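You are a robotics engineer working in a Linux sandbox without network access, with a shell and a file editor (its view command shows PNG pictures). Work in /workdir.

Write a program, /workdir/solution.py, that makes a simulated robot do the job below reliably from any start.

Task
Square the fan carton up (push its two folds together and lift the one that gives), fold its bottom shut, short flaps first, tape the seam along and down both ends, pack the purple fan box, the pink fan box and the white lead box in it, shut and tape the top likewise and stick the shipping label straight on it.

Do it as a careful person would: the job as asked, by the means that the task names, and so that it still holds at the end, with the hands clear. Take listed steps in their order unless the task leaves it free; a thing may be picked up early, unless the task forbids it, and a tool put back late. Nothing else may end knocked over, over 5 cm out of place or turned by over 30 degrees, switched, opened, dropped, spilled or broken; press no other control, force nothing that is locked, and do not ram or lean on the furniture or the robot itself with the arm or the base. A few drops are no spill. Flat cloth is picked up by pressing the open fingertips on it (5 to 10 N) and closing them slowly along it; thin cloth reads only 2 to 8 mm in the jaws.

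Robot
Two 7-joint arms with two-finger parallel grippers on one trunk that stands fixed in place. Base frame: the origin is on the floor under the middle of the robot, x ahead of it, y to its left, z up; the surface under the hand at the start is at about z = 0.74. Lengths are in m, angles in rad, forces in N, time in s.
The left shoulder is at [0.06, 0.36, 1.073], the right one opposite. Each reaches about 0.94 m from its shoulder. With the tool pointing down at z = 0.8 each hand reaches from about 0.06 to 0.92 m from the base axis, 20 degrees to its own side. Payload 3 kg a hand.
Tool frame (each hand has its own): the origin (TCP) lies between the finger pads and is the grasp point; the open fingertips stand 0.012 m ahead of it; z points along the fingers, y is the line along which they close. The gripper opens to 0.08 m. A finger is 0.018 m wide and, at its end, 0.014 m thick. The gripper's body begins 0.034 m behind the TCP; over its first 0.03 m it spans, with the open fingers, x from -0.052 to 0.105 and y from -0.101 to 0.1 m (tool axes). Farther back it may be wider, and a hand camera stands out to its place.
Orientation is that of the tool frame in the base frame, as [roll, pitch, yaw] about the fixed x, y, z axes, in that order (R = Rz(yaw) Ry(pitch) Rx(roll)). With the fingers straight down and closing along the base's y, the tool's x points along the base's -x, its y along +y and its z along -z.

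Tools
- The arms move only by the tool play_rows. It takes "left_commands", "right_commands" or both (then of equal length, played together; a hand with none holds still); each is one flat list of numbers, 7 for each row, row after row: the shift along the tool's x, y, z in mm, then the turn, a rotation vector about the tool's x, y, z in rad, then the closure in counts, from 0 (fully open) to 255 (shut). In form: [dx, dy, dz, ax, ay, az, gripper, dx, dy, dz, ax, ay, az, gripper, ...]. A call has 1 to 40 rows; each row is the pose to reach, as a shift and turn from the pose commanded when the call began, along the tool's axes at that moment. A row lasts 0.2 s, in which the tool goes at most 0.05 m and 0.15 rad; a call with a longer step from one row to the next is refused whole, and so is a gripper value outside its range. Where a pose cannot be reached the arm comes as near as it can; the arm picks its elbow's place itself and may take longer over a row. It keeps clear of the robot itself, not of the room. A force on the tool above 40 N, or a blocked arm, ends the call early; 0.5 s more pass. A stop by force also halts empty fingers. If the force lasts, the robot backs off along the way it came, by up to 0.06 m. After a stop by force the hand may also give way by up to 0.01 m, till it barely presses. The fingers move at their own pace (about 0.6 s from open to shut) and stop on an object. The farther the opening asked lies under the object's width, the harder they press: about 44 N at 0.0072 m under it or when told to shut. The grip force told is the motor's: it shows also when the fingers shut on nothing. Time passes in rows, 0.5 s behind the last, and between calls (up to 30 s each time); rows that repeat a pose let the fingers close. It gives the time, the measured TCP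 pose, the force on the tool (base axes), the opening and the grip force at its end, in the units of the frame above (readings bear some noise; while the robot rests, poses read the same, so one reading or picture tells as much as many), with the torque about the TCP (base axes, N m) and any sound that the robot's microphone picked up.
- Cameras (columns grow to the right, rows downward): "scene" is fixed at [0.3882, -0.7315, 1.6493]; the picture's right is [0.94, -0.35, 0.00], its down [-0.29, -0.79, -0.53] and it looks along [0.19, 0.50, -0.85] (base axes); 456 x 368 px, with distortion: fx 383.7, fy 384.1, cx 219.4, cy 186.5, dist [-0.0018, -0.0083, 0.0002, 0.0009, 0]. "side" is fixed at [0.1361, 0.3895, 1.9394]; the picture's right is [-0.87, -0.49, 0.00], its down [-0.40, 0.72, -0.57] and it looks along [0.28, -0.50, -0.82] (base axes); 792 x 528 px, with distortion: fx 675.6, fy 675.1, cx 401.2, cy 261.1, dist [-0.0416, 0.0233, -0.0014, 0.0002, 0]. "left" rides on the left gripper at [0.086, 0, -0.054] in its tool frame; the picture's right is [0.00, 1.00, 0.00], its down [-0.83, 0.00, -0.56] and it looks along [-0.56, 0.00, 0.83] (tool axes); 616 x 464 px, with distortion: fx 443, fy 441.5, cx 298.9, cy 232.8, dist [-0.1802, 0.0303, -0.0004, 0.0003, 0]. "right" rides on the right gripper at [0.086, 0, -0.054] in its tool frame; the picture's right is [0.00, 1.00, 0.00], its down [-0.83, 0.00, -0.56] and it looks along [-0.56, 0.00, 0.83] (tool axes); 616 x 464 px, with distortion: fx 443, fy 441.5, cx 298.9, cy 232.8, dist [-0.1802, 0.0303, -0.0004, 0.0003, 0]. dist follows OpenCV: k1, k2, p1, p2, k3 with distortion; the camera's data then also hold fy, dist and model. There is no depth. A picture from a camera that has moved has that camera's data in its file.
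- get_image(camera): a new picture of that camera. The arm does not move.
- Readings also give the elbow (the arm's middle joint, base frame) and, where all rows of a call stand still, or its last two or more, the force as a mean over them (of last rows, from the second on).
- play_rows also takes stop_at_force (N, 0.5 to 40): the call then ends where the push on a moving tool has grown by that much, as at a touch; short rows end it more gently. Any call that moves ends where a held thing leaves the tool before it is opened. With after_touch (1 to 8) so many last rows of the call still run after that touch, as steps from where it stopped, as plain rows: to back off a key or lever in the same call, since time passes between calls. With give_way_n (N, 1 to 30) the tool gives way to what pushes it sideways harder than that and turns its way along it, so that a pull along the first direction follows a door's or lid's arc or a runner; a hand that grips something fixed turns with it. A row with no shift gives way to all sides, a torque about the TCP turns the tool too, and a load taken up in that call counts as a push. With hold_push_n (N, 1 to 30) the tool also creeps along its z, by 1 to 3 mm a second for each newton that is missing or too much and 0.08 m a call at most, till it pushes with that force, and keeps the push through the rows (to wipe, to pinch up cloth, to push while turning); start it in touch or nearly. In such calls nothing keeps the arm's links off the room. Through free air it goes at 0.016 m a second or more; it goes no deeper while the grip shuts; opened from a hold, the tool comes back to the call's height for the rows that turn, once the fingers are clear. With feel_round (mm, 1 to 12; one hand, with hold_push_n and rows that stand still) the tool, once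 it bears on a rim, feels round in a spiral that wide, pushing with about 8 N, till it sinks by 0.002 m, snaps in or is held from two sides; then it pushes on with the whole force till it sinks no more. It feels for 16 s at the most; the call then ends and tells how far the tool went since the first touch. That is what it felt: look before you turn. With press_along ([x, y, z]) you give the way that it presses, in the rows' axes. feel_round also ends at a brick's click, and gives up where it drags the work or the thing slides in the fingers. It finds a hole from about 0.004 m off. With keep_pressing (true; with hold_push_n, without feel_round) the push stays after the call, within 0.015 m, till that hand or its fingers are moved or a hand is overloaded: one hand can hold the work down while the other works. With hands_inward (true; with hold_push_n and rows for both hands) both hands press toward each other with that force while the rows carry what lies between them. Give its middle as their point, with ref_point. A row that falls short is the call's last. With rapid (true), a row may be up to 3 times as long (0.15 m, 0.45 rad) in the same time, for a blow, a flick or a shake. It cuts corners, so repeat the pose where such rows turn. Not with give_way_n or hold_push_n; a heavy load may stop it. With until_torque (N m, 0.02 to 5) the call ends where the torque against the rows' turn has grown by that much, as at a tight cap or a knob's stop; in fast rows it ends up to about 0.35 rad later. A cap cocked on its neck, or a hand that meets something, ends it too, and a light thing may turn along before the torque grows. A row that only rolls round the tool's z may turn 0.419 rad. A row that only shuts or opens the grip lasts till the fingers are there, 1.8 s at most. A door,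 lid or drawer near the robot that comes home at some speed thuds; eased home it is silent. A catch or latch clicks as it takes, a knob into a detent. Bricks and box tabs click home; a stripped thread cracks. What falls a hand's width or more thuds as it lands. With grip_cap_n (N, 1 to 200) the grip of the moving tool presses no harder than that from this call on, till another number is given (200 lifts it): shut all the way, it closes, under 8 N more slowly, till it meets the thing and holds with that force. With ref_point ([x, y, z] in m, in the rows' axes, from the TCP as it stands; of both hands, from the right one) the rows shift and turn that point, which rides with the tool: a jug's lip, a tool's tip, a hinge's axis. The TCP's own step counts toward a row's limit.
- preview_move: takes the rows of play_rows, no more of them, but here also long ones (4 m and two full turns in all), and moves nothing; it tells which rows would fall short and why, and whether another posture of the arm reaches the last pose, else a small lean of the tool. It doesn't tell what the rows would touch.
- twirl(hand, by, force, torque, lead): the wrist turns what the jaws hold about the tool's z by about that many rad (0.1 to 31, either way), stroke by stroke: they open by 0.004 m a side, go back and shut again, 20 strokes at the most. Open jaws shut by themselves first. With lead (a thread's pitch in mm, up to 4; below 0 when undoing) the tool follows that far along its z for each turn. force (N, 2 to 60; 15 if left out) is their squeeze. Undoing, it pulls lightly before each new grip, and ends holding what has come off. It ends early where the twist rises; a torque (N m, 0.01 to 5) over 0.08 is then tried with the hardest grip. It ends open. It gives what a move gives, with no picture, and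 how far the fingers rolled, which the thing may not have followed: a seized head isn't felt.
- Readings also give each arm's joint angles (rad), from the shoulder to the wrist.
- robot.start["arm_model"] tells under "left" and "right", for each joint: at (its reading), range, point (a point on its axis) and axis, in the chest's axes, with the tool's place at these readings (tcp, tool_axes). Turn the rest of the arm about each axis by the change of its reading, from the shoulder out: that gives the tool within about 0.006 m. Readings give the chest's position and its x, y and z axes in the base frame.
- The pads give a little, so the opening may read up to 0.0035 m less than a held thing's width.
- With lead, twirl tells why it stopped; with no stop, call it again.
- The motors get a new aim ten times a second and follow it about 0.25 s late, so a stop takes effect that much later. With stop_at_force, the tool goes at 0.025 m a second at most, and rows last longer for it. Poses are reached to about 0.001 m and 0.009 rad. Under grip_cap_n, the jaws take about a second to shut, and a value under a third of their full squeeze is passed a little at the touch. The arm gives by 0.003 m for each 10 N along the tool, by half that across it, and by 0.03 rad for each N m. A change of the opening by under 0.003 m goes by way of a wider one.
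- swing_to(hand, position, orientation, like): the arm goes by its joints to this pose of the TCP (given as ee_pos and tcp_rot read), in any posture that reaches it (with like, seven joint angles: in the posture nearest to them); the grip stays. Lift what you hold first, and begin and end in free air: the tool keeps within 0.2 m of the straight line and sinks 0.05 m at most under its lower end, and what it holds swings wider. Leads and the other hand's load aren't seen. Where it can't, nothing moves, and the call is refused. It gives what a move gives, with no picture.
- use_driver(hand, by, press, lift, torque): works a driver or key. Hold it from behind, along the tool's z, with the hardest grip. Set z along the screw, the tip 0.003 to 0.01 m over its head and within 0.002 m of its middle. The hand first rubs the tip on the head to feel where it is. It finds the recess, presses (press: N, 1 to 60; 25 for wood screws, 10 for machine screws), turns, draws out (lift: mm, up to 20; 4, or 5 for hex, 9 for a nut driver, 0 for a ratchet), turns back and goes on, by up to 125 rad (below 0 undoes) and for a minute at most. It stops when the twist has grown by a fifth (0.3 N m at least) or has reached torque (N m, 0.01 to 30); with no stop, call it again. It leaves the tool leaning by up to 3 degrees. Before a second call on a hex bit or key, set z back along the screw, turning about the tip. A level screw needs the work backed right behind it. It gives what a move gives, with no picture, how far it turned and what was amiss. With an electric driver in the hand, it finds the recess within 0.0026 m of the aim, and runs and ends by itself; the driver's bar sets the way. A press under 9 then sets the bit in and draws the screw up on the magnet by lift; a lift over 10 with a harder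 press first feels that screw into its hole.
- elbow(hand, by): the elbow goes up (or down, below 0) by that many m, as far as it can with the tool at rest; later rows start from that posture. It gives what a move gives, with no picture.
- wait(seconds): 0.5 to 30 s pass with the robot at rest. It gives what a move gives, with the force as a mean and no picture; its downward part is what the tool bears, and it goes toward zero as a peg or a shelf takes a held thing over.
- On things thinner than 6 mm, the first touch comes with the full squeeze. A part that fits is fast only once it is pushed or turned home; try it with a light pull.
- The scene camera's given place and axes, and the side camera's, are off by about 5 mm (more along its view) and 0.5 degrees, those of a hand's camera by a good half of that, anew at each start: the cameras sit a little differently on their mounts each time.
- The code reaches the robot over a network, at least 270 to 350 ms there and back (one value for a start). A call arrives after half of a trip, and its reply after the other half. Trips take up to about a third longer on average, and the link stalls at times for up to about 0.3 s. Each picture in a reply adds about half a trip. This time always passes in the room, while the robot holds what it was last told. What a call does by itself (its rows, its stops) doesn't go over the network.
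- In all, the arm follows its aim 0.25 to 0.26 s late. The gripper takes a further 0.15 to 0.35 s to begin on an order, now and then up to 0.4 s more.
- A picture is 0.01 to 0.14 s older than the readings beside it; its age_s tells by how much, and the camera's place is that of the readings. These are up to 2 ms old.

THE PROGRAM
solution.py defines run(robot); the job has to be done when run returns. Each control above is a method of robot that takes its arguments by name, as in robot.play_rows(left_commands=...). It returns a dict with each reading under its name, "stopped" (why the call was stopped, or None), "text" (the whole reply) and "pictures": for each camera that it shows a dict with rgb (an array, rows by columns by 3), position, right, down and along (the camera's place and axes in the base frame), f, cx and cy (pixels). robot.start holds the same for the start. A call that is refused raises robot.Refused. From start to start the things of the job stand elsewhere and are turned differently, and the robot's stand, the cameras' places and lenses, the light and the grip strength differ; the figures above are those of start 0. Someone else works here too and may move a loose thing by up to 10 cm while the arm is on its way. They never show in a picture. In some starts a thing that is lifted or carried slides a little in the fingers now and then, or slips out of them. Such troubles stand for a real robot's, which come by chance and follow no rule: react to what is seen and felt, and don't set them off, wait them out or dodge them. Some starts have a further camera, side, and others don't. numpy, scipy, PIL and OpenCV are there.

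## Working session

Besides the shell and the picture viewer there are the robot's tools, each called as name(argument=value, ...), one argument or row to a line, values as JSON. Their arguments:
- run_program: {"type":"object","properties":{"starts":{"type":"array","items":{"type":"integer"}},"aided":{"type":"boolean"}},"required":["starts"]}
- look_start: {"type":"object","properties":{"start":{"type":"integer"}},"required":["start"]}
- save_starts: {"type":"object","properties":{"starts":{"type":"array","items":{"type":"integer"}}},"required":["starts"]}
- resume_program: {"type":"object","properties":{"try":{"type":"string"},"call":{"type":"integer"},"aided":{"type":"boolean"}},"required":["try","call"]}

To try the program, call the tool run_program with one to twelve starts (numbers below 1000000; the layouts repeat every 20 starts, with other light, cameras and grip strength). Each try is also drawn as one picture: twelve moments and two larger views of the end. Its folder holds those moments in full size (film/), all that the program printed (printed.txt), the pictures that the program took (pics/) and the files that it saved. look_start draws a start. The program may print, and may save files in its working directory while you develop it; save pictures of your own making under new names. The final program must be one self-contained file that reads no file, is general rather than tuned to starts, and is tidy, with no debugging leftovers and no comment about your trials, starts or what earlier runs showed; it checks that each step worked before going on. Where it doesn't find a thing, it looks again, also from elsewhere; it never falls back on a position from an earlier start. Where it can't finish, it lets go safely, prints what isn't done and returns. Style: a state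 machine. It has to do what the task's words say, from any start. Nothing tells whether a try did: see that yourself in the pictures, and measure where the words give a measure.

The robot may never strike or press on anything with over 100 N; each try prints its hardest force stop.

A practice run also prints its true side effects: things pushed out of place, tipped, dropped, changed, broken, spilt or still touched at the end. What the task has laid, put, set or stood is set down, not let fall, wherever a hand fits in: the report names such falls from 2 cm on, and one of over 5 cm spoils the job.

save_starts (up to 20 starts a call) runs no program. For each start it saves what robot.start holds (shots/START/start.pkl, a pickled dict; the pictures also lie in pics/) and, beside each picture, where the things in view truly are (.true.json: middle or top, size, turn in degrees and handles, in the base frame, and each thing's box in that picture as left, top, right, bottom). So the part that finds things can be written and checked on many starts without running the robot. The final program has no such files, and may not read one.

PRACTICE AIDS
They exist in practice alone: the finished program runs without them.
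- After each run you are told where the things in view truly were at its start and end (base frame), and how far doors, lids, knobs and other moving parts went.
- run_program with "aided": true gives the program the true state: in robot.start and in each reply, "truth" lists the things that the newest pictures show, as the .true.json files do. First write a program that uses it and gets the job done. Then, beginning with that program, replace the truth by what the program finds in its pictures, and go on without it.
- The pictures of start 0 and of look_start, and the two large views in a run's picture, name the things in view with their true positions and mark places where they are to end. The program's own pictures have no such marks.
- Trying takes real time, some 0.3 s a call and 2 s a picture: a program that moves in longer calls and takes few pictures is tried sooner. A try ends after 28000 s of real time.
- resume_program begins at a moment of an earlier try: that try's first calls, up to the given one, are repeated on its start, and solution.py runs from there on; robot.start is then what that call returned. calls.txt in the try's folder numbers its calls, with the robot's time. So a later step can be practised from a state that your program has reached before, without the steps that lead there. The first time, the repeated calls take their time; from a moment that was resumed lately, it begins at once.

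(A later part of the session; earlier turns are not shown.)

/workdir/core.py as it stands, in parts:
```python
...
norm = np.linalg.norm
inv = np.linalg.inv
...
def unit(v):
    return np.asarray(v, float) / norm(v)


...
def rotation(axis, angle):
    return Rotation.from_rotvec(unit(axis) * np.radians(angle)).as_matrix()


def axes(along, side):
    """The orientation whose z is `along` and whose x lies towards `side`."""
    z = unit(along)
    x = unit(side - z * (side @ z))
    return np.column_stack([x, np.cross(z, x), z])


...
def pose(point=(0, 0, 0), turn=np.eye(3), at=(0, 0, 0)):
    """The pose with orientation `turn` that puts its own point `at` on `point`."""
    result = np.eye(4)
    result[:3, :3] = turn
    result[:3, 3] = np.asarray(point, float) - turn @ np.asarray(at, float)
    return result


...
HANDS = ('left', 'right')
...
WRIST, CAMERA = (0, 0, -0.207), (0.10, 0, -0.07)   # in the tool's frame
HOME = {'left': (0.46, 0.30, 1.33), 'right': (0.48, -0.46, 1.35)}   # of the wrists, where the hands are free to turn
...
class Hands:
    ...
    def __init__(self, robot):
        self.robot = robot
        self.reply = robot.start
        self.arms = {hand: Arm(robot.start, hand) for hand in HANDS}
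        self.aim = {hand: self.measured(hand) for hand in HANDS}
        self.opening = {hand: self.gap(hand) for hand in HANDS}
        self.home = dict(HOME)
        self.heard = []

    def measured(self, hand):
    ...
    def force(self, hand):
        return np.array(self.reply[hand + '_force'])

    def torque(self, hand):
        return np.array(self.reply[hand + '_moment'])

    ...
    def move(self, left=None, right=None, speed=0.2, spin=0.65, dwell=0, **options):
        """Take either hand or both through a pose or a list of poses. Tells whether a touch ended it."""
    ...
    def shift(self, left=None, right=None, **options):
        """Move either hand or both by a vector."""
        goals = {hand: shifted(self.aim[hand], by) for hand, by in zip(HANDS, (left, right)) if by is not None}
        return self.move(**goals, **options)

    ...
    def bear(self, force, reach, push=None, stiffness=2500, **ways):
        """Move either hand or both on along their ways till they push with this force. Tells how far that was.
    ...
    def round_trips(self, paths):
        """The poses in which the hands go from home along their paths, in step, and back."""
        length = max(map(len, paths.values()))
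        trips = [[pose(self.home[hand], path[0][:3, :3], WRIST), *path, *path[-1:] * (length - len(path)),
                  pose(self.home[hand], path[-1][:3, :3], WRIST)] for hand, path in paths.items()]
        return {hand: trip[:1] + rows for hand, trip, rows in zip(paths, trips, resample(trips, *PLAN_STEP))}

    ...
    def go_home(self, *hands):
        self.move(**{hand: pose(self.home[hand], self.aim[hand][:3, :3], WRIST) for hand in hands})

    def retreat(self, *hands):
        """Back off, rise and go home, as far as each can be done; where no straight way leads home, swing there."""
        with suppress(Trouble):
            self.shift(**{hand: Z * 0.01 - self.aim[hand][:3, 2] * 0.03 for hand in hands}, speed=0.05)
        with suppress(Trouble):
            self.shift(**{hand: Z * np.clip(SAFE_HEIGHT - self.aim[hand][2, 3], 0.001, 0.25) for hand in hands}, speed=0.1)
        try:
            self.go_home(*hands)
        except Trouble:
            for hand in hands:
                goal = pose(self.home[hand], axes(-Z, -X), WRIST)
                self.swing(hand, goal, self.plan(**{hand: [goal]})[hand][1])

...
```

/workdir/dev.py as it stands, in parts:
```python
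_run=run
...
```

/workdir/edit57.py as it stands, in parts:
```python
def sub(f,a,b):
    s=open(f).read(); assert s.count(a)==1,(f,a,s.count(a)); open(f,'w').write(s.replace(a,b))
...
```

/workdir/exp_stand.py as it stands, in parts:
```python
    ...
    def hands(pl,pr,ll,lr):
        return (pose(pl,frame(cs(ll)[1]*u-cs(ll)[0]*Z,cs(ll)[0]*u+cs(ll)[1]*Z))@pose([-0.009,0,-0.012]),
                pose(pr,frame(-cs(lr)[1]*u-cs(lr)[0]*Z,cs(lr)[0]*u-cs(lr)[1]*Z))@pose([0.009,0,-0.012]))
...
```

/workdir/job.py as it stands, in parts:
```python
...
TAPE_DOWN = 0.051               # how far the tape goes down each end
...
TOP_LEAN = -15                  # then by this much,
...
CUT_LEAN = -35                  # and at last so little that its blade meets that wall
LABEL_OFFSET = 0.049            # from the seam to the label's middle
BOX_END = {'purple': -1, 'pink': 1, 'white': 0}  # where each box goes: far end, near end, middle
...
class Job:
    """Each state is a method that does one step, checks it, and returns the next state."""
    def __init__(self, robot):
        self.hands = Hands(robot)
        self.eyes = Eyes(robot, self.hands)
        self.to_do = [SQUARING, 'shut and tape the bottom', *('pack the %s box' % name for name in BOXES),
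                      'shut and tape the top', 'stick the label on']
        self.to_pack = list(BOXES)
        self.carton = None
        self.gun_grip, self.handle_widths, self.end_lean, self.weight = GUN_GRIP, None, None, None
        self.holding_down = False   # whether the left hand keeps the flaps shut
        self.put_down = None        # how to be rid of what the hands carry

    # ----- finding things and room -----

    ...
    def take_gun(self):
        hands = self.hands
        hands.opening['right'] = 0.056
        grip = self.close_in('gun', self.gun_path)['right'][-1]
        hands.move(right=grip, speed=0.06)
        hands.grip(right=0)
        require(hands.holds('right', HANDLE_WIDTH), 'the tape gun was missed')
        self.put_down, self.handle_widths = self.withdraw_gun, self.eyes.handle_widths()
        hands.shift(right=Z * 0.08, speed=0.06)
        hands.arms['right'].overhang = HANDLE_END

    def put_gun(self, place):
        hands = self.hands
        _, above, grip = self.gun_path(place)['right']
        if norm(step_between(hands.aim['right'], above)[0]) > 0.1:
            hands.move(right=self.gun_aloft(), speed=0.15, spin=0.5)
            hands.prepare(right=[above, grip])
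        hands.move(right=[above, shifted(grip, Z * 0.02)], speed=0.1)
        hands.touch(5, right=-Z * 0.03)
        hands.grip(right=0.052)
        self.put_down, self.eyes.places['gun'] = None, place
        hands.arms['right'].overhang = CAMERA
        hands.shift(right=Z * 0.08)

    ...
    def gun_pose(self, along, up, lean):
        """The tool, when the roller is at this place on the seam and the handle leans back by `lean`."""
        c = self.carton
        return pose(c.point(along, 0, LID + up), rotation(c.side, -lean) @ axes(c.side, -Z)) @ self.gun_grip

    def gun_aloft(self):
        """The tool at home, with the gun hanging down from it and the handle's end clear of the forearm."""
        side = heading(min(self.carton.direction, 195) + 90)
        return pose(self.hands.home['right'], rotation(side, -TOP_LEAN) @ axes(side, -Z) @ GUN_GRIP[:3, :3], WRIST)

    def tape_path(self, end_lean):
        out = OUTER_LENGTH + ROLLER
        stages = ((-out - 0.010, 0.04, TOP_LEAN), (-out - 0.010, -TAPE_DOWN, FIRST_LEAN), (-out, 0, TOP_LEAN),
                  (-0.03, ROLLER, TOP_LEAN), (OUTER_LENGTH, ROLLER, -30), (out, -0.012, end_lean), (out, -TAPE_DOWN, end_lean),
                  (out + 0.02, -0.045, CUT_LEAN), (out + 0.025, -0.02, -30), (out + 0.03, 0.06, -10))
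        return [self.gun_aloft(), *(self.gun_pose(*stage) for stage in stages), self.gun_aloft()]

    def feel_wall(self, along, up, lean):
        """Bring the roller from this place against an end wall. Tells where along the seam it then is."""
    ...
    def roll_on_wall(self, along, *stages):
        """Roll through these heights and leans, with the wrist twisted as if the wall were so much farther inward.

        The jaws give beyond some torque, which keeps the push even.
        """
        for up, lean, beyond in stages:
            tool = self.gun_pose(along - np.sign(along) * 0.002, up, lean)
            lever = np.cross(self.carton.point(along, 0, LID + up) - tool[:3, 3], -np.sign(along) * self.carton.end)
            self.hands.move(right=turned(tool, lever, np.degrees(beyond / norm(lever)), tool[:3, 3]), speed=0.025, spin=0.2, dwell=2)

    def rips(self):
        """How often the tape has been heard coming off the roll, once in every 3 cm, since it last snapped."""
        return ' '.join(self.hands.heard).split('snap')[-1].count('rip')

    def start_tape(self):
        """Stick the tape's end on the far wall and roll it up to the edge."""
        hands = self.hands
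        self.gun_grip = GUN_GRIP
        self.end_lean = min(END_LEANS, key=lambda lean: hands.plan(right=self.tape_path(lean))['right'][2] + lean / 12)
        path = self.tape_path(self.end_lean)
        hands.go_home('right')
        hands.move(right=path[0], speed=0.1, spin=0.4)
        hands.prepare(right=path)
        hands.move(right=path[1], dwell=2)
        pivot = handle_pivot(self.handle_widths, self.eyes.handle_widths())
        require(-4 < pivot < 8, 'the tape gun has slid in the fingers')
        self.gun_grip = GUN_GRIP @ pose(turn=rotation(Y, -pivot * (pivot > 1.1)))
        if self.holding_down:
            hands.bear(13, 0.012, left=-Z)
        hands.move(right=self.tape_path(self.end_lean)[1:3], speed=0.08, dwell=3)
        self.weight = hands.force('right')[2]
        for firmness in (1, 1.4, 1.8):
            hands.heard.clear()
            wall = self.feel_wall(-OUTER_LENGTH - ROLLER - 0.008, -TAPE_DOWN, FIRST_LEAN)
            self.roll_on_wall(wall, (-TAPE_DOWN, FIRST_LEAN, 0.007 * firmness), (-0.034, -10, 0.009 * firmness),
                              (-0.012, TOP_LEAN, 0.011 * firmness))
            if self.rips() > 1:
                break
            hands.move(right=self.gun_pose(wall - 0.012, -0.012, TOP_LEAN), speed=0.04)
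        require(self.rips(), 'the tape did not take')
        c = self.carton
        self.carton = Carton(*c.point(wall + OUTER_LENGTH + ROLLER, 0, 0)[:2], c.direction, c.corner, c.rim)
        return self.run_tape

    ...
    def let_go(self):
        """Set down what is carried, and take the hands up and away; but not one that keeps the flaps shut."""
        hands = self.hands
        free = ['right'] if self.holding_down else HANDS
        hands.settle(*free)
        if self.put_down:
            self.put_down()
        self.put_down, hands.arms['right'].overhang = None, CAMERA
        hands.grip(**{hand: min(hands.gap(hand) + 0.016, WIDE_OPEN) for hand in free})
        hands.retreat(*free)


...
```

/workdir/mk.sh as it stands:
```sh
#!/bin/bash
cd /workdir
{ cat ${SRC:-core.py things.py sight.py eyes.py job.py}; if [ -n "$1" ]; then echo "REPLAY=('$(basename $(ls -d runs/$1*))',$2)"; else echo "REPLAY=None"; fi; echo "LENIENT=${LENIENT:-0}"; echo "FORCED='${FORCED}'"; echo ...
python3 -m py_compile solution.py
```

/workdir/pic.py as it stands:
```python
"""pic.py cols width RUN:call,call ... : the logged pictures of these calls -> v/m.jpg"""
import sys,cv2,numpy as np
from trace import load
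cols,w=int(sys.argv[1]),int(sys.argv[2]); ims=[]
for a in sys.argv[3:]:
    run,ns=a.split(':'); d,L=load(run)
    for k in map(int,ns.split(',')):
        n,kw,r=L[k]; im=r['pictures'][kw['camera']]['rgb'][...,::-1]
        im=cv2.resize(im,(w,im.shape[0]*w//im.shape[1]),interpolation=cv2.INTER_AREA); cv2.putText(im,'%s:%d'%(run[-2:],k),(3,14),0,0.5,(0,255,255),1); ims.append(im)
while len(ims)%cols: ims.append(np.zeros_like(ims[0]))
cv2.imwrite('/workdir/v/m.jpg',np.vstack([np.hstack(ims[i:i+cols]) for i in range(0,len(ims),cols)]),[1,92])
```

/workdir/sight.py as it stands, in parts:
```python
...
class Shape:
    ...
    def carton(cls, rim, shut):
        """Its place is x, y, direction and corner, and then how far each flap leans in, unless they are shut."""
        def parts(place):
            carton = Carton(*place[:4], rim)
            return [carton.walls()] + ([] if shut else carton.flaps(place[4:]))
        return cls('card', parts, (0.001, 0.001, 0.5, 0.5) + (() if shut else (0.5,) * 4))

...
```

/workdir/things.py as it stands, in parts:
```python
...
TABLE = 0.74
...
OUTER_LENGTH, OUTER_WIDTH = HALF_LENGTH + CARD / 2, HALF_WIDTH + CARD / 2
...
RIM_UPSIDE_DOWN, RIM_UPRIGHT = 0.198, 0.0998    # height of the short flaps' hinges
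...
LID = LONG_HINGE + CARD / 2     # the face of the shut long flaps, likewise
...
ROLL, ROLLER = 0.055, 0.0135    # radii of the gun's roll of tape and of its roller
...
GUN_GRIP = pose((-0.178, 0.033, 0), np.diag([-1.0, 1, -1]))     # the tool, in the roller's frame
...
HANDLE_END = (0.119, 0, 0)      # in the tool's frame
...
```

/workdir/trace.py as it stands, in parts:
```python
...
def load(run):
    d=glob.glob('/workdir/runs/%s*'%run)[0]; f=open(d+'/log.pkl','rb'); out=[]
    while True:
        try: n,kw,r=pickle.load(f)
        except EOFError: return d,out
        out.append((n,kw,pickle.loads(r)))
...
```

View /workdir/runs/057_start317/film.png

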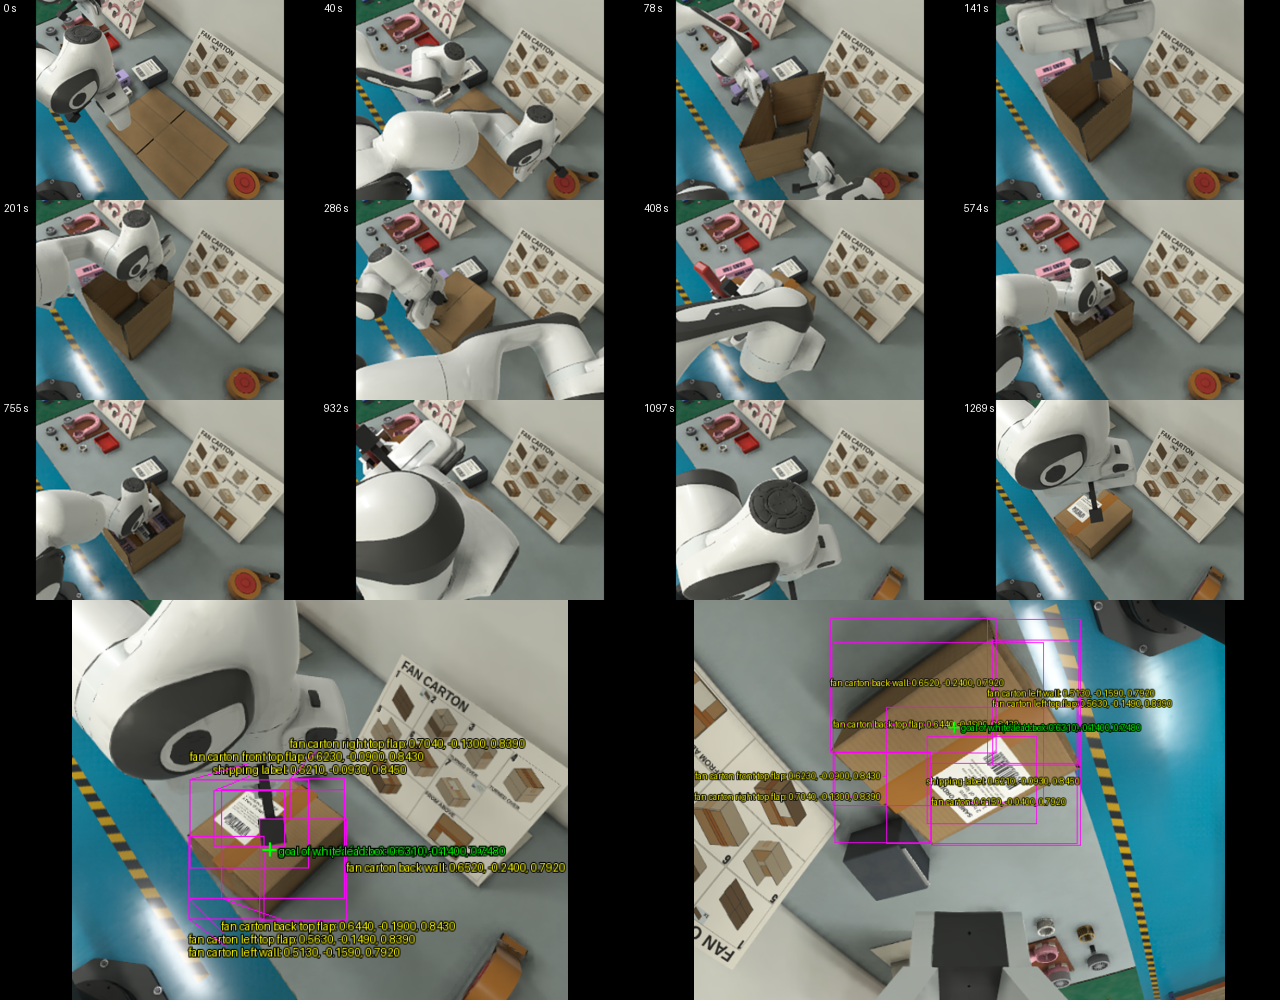

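```bash
cd /workdir && export OMP_NUM_THREADS=1 && cat > t_end2.py <<'EOF'
"""t_end2.py RUN.. : forces (inward push, side, up), torque and nominal roller place in end_tape"""
import sys,glob
for f in ('core.py','things.py'): exec(open('/workdir/'+f).read())
from trace import load
for run in sys.argv[1:]:
    d,L=load(run); print(d[-12:]); o=''; T={}
    for i,(n,kw,r) in enumerate(L):
        w=[x[0] for x in kw.get('where',[])]
        if 'end_tape' in w and 'right_commands' in kw and isinstance(r,dict):
            P=pose(r['right_ee_pos'],Rotation.from_euler('xyz',r['right_tcp_rot']).as_matrix()); G=P@inv(GUN_GRIP); side=unit(G[:3,2]*[1,1,0]); end=np.cross(side,Z)
            if not o: p0=G[:3,3]; lid=TABLE+LID+(RIM_UPRIGHT if p0[2]<.89 else RIM_UPSIDE_DOWN)
            F=np.array(r['right_force']); M=np.array(r['right_moment']); q=G[:3,3]
            o+='%d %s in%.0f z%.0f L%.0f F%.0f,%.0f,%.0f M%.2f,%.2f g%.1f l%.0f %s%s| '%(i,w[0][:4],-(q-p0)@end*1000,(q[2]-lid)*1000,np.degrees(np.arccos(-G[2,0])),F@end,F@side,F[2]+4,M@side,M@G[:3,1],r['right_finger_gap']*1000,r['left_force'][2],''.join(x[0] for x in r.get('heard','').split(', ') if x),'STOP' if r['stopped'] else '')
        elif o and 'end_tape' not in w: print(o); o=''
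EOF
python3 t_end2.py 049_start61 049_start64
```

```text
/049_start61
168 end_ in0 z-4 L66 F-0,0,-1 M-0.25,0.02 g22.3 l15 | 169 feel in0 z-12 L66 F1,1,-1 M-0.26,-0.00 g22.3 l14 | 170 feel in1 z-12 L66 F-0,0,-0 M-0.25,0.00 g22.3 l14 | 171 feel in2 z-12 L66 F0,0,-0 M-0.21,-0.00 g22.3 l14 | 172 feel in3 z-12 L66 F0,-0,0 M-0.26,-0.03 g22.3 l14 | 173 feel in4 z-12 L66 F-1,-1,0 M-0.23,0.01 g22.3 l14 | 174 feel in5 z-13 L66 F-0,-0,-1 M-0.29,0.00 g22.3 l15 | 175 feel in5 z-13 L66 F-0,1,1 M-0.27,-0.01 g22.3 l14 | 176 feel in6 z-12 L66 F0,-0,1 M-0.25,0.00 g22.3 l14 | 177 feel in8 z-12 L66 F-0,-0,-0 M-0.27,-0.00 g22.3 l14 | 178 feel in8 z-12 L66 F-1,0,0 M-0.26,-0.01 g22.3 l14 | 179 feel in9 z-12 L66 F-1,-0,-0 M-0.24,-0.02 g22.3 l14 | 180 feel in10 z-12 L66 F1,1,0 M-0.27,-0.04 g22.3 l14 r| 181 feel in10 z-12 L66 F5,-1,4 M-0.23,-0.07 g22.3 l13 | 182 feel in10 z-12 L66 F8,1,4 M-0.30,-0.15 g22.3 l14 | 183 feel in10 z-12 L66 F9,-1,6 M-0.38,-0.11 g22.3 l14 | 184 feel in10 z-12 L66 F10,-1,4 M-0.34,-0.15 g22.3 l13 | 185 feel in10 z-12 L66 F12,-0,7 M-0.32,-0.22 g22.3 l14 | 186 feel in10 z-12 L66 F12,1,7 M-0.33,-0.21 g22.3 l13 | 187 feel in10 z-12 L66 F13,-1,7 M-0.46,-0.17 g22.3 l14 | 188 roll in14 z-7 L68 F15,-1,3 M-1.15,-0.14 g22.2 l15 | 189 roll in19 z-24 L69 F12,-0,2 M-1.05,-0.17 g22.0 l15 r| 190 roll in20 z-40 L70 F12,-0,1 M-1.11,-0.11 g21.9 l14 r| 191 roll in19 z-49 L36 F2,-0,-1 M-0.61,0.02 g22.3 l15 s| 192 end_ in-22 z61 L10 F-0,1,-0 M-0.11,-0.02 g21.7 l16 | 
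/049_start64
152 end_ in0 z-4 L66 F1,1,-0 M-0.25,-0.01 g22.1 l12 | 153 feel in-0 z-12 L66 F-0,0,-0 M-0.23,0.01 g22.1 l12 | 154 feel in1 z-13 L66 F1,-1,0 M-0.27,-0.03 g22.1 l13 | 155 feel in1 z-13 L66 F1,-0,-1 M-0.25,0.02 g22.1 l13 | 156 feel in2 z-13 L66 F-1,0,0 M-0.24,-0.01 g22.1 l12 | 157 feel in3 z-12 L66 F-0,0,-1 M-0.28,-0.01 g22.1 l12 | 158 feel in3 z-13 L66 F-1,1,-0 M-0.30,-0.05 g22.1 l13 | 159 feel in3 z-13 L66 F-1,0,0 M-0.28,-0.00 g22.1 l13 | 160 feel in4 z-13 L66 F-0,-0,-1 M-0.28,-0.01 g22.1 l12 | 161 feel in5 z-13 L66 F-0,-0,0 M-0.25,0.01 g22.1 l13 | 162 feel in5 z-13 L66 F1,0,-1 M-0.25,-0.01 g22.1 l12 | 163 feel in6 z-13 L66 F0,0,-1 M-0.23,0.01 g22.1 l13 | 164 feel in7 z-13 L66 F0,0,0 M-0.27,-0.00 g22.1 l12 | 165 feel in8 z-13 L66 F0,0,-0 M-0.28,-0.03 g22.1 l12 | 166 feel in9 z-13 L66 F-0,-1,-0 M-0.23,0.01 g22.1 l13 | 167 feel in9 z-12 L66 F-0,-0,-0 M-0.26,0.01 g22.1 l14 | 168 feel in9 z-12 L66 F-1,1,0 M-0.28,-0.01 g22.1 l13 | 169 feel in10 z-13 L66 F-0,-0,0 M-0.28,-0.01 g22.1 l13 | 170 feel in11 z-13 L66 F2,1,1 M-0.46,-0.10 g22.1 l13 | 171 roll in16 z-5 L69 F5,-1,1 M-0.72,-0.03 g22.9 l12 r| 172 roll in17 z-21 L69 F7,-1,2 M-0.60,-0.07 g22.9 l14 r| 173 roll in20 z-38 L71 F7,-1,2 M-0.69,-0.05 g23.4 l13 r| 174 roll in18 z-49 L36 F1,-1,1 M-0.23,-0.03 g23.2 l13 s| 175 end_ in-24 z61 L10 F-0,-1,-0 M-0.13,0.02 g22.1 l14 | 
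```

```bash
cd /workdir && export OMP_NUM_THREADS=1 && cat > t.py <<'EOF'
import cv2,numpy as np
from trace import load
for run in ('049_start61','056_start6','053_start29'):
    d,L=load(run)
    print(run,[(i,kw['where'][1][0][:6]) for i,(n,kw,r) in enumerate(L) if n=='get_image' and kw['camera']=='right'])
EOF
python3 t.py; cat runs/056_start*/printed.txt | grep -n "edge" | head; grep -l "on edge" runs/05[346]*/printed.txt; cat roller.py
```

```text
049_start61 [(6, 'look'), (12, 'look'), (16, 'close_'), (18, 'close_'), (21, 'handle'), (30, 'close_'), (32, 'close_'), (43, 'close_'), (46, 'close_'), (64, 'look'), (80, 'look'), (96, 'look'), (131, 'look'), (135, 'close_'), (137, 'close_'), (140, 'handle'), (147, 'handle'), (210, 'look'), (217, 'look'), (221, 'look'), (237, 'look'), (253, 'look'), (269, 'look'), (285, 'look')]
056_start6 [(6, 'look'), (12, 'look'), (19, 'close_'), (21, 'close_'), (37, 'look'), (41, 'look'), (50, 'look'), (54, 'look'), (58, 'close_'), (60, 'close_'), (69, 'look'), (73, 'look'), (77, 'close_'), (79, 'close_'), (88, 'look'), (92, 'look'), (96, 'close_'), (98, 'close_'), (114, 'look'), (118, 'look'), (122, 'close_'), (124, 'close_'), (127, 'handle'), (136, 'close_'), (138, 'close_'), (153, 'look'), (157, 'look'), (161, 'close_'), (163, 'close_'), (178, 'look'), (182, 'look'), (186, 'close_'), (188, 'close_'), (191, 'handle')]
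053_start29 [(6, 'look'), (12, 'look'), (19, 'close_'), (21, 'close_'), (24, 'handle'), (41, 'look'), (45, 'close_'), (47, 'close_'), (50, 'handle'), (59, 'close_'), (61, 'close_'), (64, 'handle'), (81, 'look'), (85, 'close_'), (87, 'close_'), (90, 'handle'), (107, 'look'), (111, 'close_'), (113, 'close_'), (116, 'handle'), (129, 'close_'), (131, 'close_'), (134, 'handle'), (151, 'look')]
6:#113    gun_attitude on edge
25:#107    gun_attitude on edge
46:#41    gun_attitude on edge
runs/054_start14/printed.txt
runs/054_start6/printed.txt
runs/056_start12/printed.txt
runs/056_start14/printed.txt
runs/056_start6/printed.txt
import sys
from trace import load
exec(open('core.py').read()+open('job.py').read())
d,L=load(sys.argv[1]); c=Carton([.528,-.136,.74],204.5,RIM_UPSIDE_DOWN); B=np.array([c.end,c.side,Z])
for i in range(int(sys.argv[2]),min(len(L),int(sys.argv[3])+1)):
    n,kw,r=L[i]
    if n!='play_rows' or 'right_commands' not in kw: continue
    T=pose(r['right_ee_pos'],Rotation.from_euler('xyz',r['right_tcp_rot']).as_matrix()); G=T@inv(GUN_GRIP)
    p=B@(G[:3,3]-c.point(0,0,LONG_HINGE+CARD/2))*1000; F=B@(np.array(r['right_force'])+4*Z); M=B@r['right_moment']
    print(i,'roller',p.round(1),'lean %.1f'%np.degrees(np.arcsin(G[:3,0]@c.end)),'F',F.round(0),'M',M.round(2),[l for l in r['text'].split('\n') if 'heard' in l])
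```

```bash
cd /workdir && export OMP_NUM_THREADS=1 && python3 pic.py 3 480 049_start61:135,137,147 056_start6:41,60,79
```

```text
(no output)
```

View /workdir/v/m.jpg

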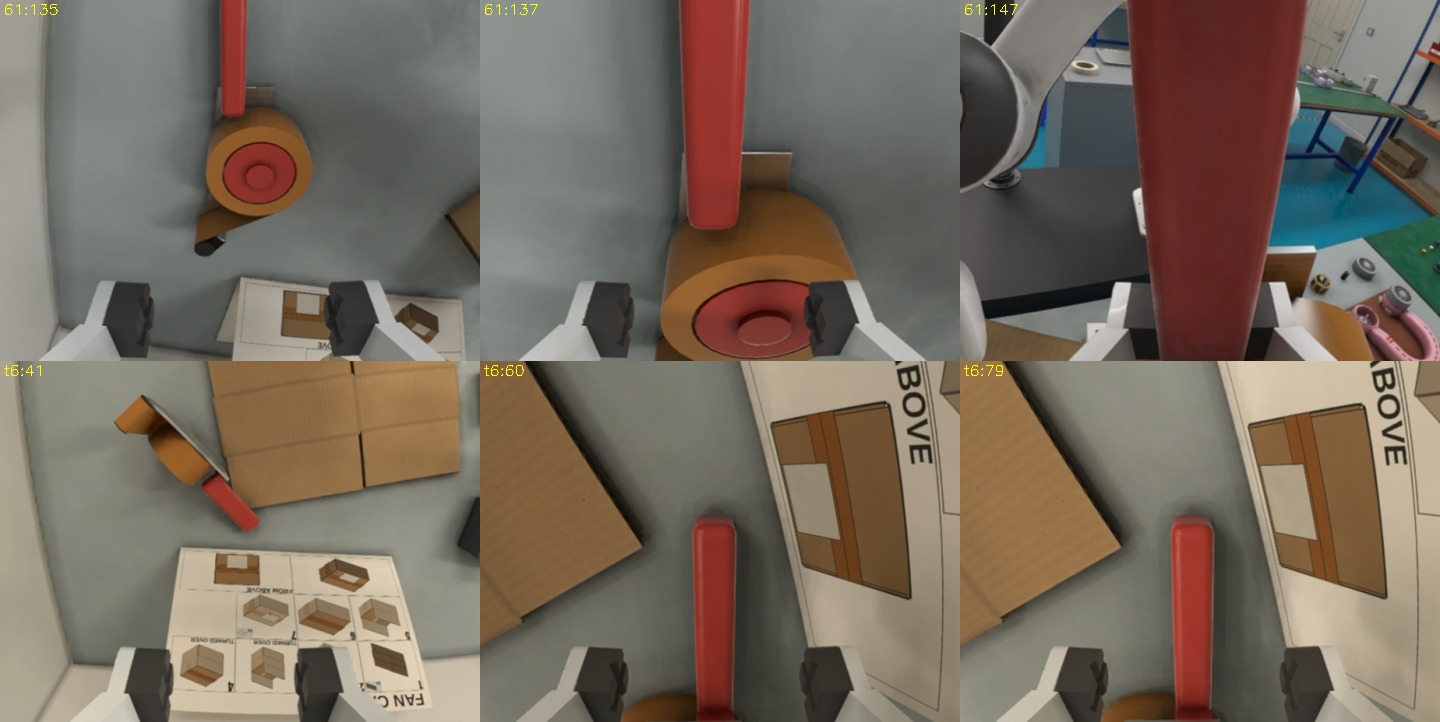

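```bash
cd /workdir && cat > edit58.py <<'EOF'
from edit57 import sub
sub('core.py',"""        self.home = dict(HOME)
        self.heard = []
""","""        self.home, self.ahead = dict(HOME), dict.fromkeys(HANDS, 0)
        self.heard = []

    def load(self, hand, overhang=CAMERA, ahead=0):
        \"\"\"Note what now stands out from a hand, and how much farther ahead its home is for that load.\"\"\"
        self.arms[hand].overhang, self.ahead[hand] = overhang, ahead

    def at_home(self, hand, turn):
        return pose(self.home[hand] + self.ahead[hand] * (X - Z / 2), turn, WRIST)
""")
sub('core.py',"""        trips = [[pose(self.home[hand], path[0][:3, :3], WRIST), *path, *path[-1:] * (length - len(path)),
                  pose(self.home[hand], path[-1][:3, :3], WRIST)] for hand, path in paths.items()]
""","""        trips = [[self.at_home(hand, path[0][:3, :3]), *path, *path[-1:] * (length - len(path)),
                  self.at_home(hand, path[-1][:3, :3])] for hand, path in paths.items()]
""")
sub('core.py',"pose(self.home[hand], self.aim[hand][:3, :3], WRIST)","self.at_home(hand, self.aim[hand][:3, :3])")
sub('core.py',"pose(self.home[hand], axes(-Z, -X), WRIST)","self.at_home(hand, axes(-Z, -X))")
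sub('job.py',"""        hands.arms['right'].overhang = HANDLE_END
""","""        hands.load('right', HANDLE_END, np.clip(self.eyes.edge - 0.23, 0, 0.18))   # it is turned over the table, not the floor
""")
sub('job.py',"""        hands.arms['right'].overhang = CAMERA
""","""        hands.load('right')
""")
sub('job.py',"""        self.put_down, hands.arms['right'].overhang = None, CAMERA
""","""        self.put_down = None
        hands.load('right')
""")
sub('job.py',"pose(self.hands.home['right'], rotation(side, -TOP_LEAN) @ axes(side, -Z) @ GUN_GRIP[:3, :3], WRIST)","self.hands.at_home('right', rotation(side, -TOP_LEAN) @ axes(side, -Z) @ GUN_GRIP[:3, :3])")
sub('job.py',"""        The jaws give beyond some torque, which keeps the push even.
""","""        The jaws give beyond some torque, which keeps the push even. Tells whether the roller ran through without jamming.
""")
sub('job.py',"""speed=0.025, spin=0.2, dwell=2)

""","""speed=0.025, spin=0.2, dwell=2)
            if norm(self.hands.force('right') - Z * self.weight) > JAMMED:
                return False
        return True

""")
sub('job.py',"""        for firmness in (1, 1.4, 1.8):
            wall = self.feel_wall(off_wall, -0.012, lean)
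            self.roll_on_wall(wall, (-0.012, lean, 0.006 * firmness), (-0.032, lean, 0.008 * firmness), (-TAPE_DOWN, lean, 0.01 * firmness))
            if self.rips() > 1:
                break
            hands.move(right=self.gun_pose(off_wall, -TAPE_DOWN, lean), speed=0.04)
""","""        top, firmness = -0.012, 1
        for _ in range(5):
            wall = self.feel_wall(off_wall, top, lean)
            stages = np.linspace((top, lean, 0.006 * firmness), (-TAPE_DOWN, lean, 0.01 * firmness), 7)
            if not self.roll_on_wall(wall, *stages):
                top -= 0.007
            elif self.rips() > 1 or firmness > 1.5:
                break
            else:
                firmness += 0.4
            hands.shift(right=self.carton.end * 0.02, speed=0.04)
""")
sub('job.py',"""LABEL_OFFSET = ""","""JAMMED = 20                     # newtons on a roller that no longer runs along a wall
LABEL_OFFSET = """)
EOF
python3 edit58.py && export OMP_NUM_THREADS=1 OPENBLAS_NUM_THREADS=1 && time (timeout 550 python3 fake.py 4 15 17 6 3 > v/f1.txt 2>&1 & timeout 550 python3 fake.py 9 18 12 2 7 > v/f2.txt 2>&1; wait; cat v/f1.txt v/f2.txt)
```

```text
 4 sta:0.43,-0.24,221 squ:0.48,-0.13,214 L-54 tur:0.46,-0.16,180 squ:0.39,-0.04,239 L-66 fac:0.46,-0.12,180 t=1127
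     stand_up: lC 0.007 purple:h78@pla241
     fold_short: AA 0.018 l:h/knob@fol346
     face_feeder: CC 0.005 sweep@lin656
15 sta:0.48,-0.25,221 squ:0.53,-0.16,202 L-60 tur:0.46,-0.24,180 squ:0.48,-0.13,214 L-54 fac:0.46,-0.16,180 t=1078
     stand_up: lC -0.010 white:h76@pla241
     square: rJ 0.068 j4@car293
17 sta:0.63,-0.25,221 squ:0.64,-0.14,188 L-66 tur:0.63,-0.15,180 whi:0.63,-0.21,180 squ:0.64,-0.14,188 L-66 t=1074
     stand_up: lC 0.006 white:h78@pla241
     fold_long: AA 0.017 l:l7/f7@fol379
     return_gun: rC 0.006 leaflet:h104@put421
     turn_over: lC 0.006 purple:h54@car649
     fold_short: lJ 0.061 j5@fol344
     return_gun: rC 0.006 leaflet:h104@put421
 6 sta:0.52,-0.16,221 squ:0.54,-0.14,202 L-66 tur:0.48,-0.15,180 squ:0.53,-0.14,204 L-66 t=1034
 3 sta:0.46,-0.36,221 squ:0.51,-0.31,202 L-66 tur:0.46,-0.36,180 squ:0.46,-0.29,205 L-66 fac:0.46,-0.21,180 t=1120
     stand_up: lJ 0.066 j5@pla241; lC -0.000 white:h78@pla241
     check_standing: rC 0.002 carton:47@loo31
     fold_short: AA 0.018 l:h/knob@fol346
     fold_short: lC 0.006 label:h53@fol347; AA 0.018 l:h/knob@fol346
 9 sta:0.52,-0.31,221 squ:0.54,-0.21,198 L-60 tur:0.47,-0.27,180 squ:0.52,-0.22,202 L-54 t=1043
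     stand_up: lC 0.000 white:h76@pla241
     check_standing: rC 0.007 carton:93@loo31
18 sta:0.57,-0.24,221 squ:0.57,-0.16,196 L-66 tur:0.57,-0.22,180 squ:0.57,-0.14,197 L-66 t=1042
     stand_up: lC 0.005 white:h76@pla241
12 sta:0.48,-0.29,221 squ:0.53,-0.22,200 L-54 tur:0.46,-0.25,180 squ:0.45,-0.11,228 L-66 fac:0.46,-0.18,180 t=1082
     check_standing: rC 0.007 carton:93@loo31
     square: rJ 0.065 j4@car293
     fold_short: AA 0.018 l:h/knob@fol346
 2 sta:0.53,-0.24,221 squ:0.54,-0.17,200 L-60 tur:0.53,-0.23,180 squ:0.54,-0.14,202 L-66 fac:0.53,-0.14,180 t=1099
 7 sta:0.43,-0.15,221 squ:0.48,-0.10,214 L-54 tur:0.46,-0.12,180 squ:0.43,-0.05,224 L-60 fac:0.46,-0.12,180 t=1126
real	1m31.598s
user	3m0.902s
sys	0m0.267s
```

```bash
cd /workdir && cat > exp_jam.py <<'EOF'
def experiment(robot):
    import sys
    def pics(*cams):
        for cam in cams:
            try: robot.get_image(camera=cam)
            except robot.Refused: pass
    _roll=Job.roll_on_wall; sweeping=[]
    def roll(s,along,*st):
        r=_roll(s,along,*st)
        if not r and not sweeping: print('JAM',s.carton.place,s.hands.force('right')); pics('scene','side','left','right')
        return r
    Job.roll_on_wall=roll
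    def sweep(s):
        sweeping.append(1); h=s.hands; c=s.carton; base=s.gun_grip; wall=OUTER_LENGTH+ROLLER+.002; L=s.end_lean
        print('sweep',c.place,L); pics('scene','side')
        h.move(right=s.gun_pose(wall+.02,.0,L),speed=.06,spin=.4)
        for up,lean,yaw in [(-.018,L,0),(-.012,L,0),(-.008,L,0),(-.004,L,0),(0,L,0),(-.02,L,3),(-.02,L,-3),(-.02,L,6),(-.02,L,-6),(-.012,L,3),(-.012,L,-3),(-.018,-48,0),(-.012,-48,0),(-.004,-48,0)]:
            s.gun_grip=pose(turn=rotation(Y,yaw))@base
            try:
                wall=s.feel_wall(wall+.003,up,lean); F=[h.force('right')+4*Z]; M=h.torque('right')
                for k in range(4):
                    ok=s.roll_on_wall(wall,(up-.007*k,lean,.006+.0007*k)); F.append(h.force('right')+4*Z)
                    if not ok: break
                print(int(up*1000),lean,yaw,'w%.0f'%((wall-OUTER_LENGTH-ROLLER)*1000),' '.join('%.0f/%.0f'%(f@c.end,f[2]) for f in F))
            except Trouble as e:
                print(int(up*1000),lean,yaw,str(e)[:90]); h.shift(right=c.end*.01,speed=.04); h.bear(14,.017,left=-Z)
            h.shift(right=c.end*.012,speed=.04)
        s.gun_grip=base; h.move(right=s.tape_path(L)[-3:-1],speed=.06,spin=.4)
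    _req=require
    def req(ok,why):
        _req(ok,why); s=sys._getframe(1).f_locals.get('self')
        if why=='the tape was not cut' and not s.to_pack and not sweeping: sweep(s)
    globals()['require']=req
    def face_feeder(s): return None
    Job.face_feeder=face_feeder
    _run(robot)
EOF
EXP=exp_jam.py ./mk.sh
```

```text
(no output)
```

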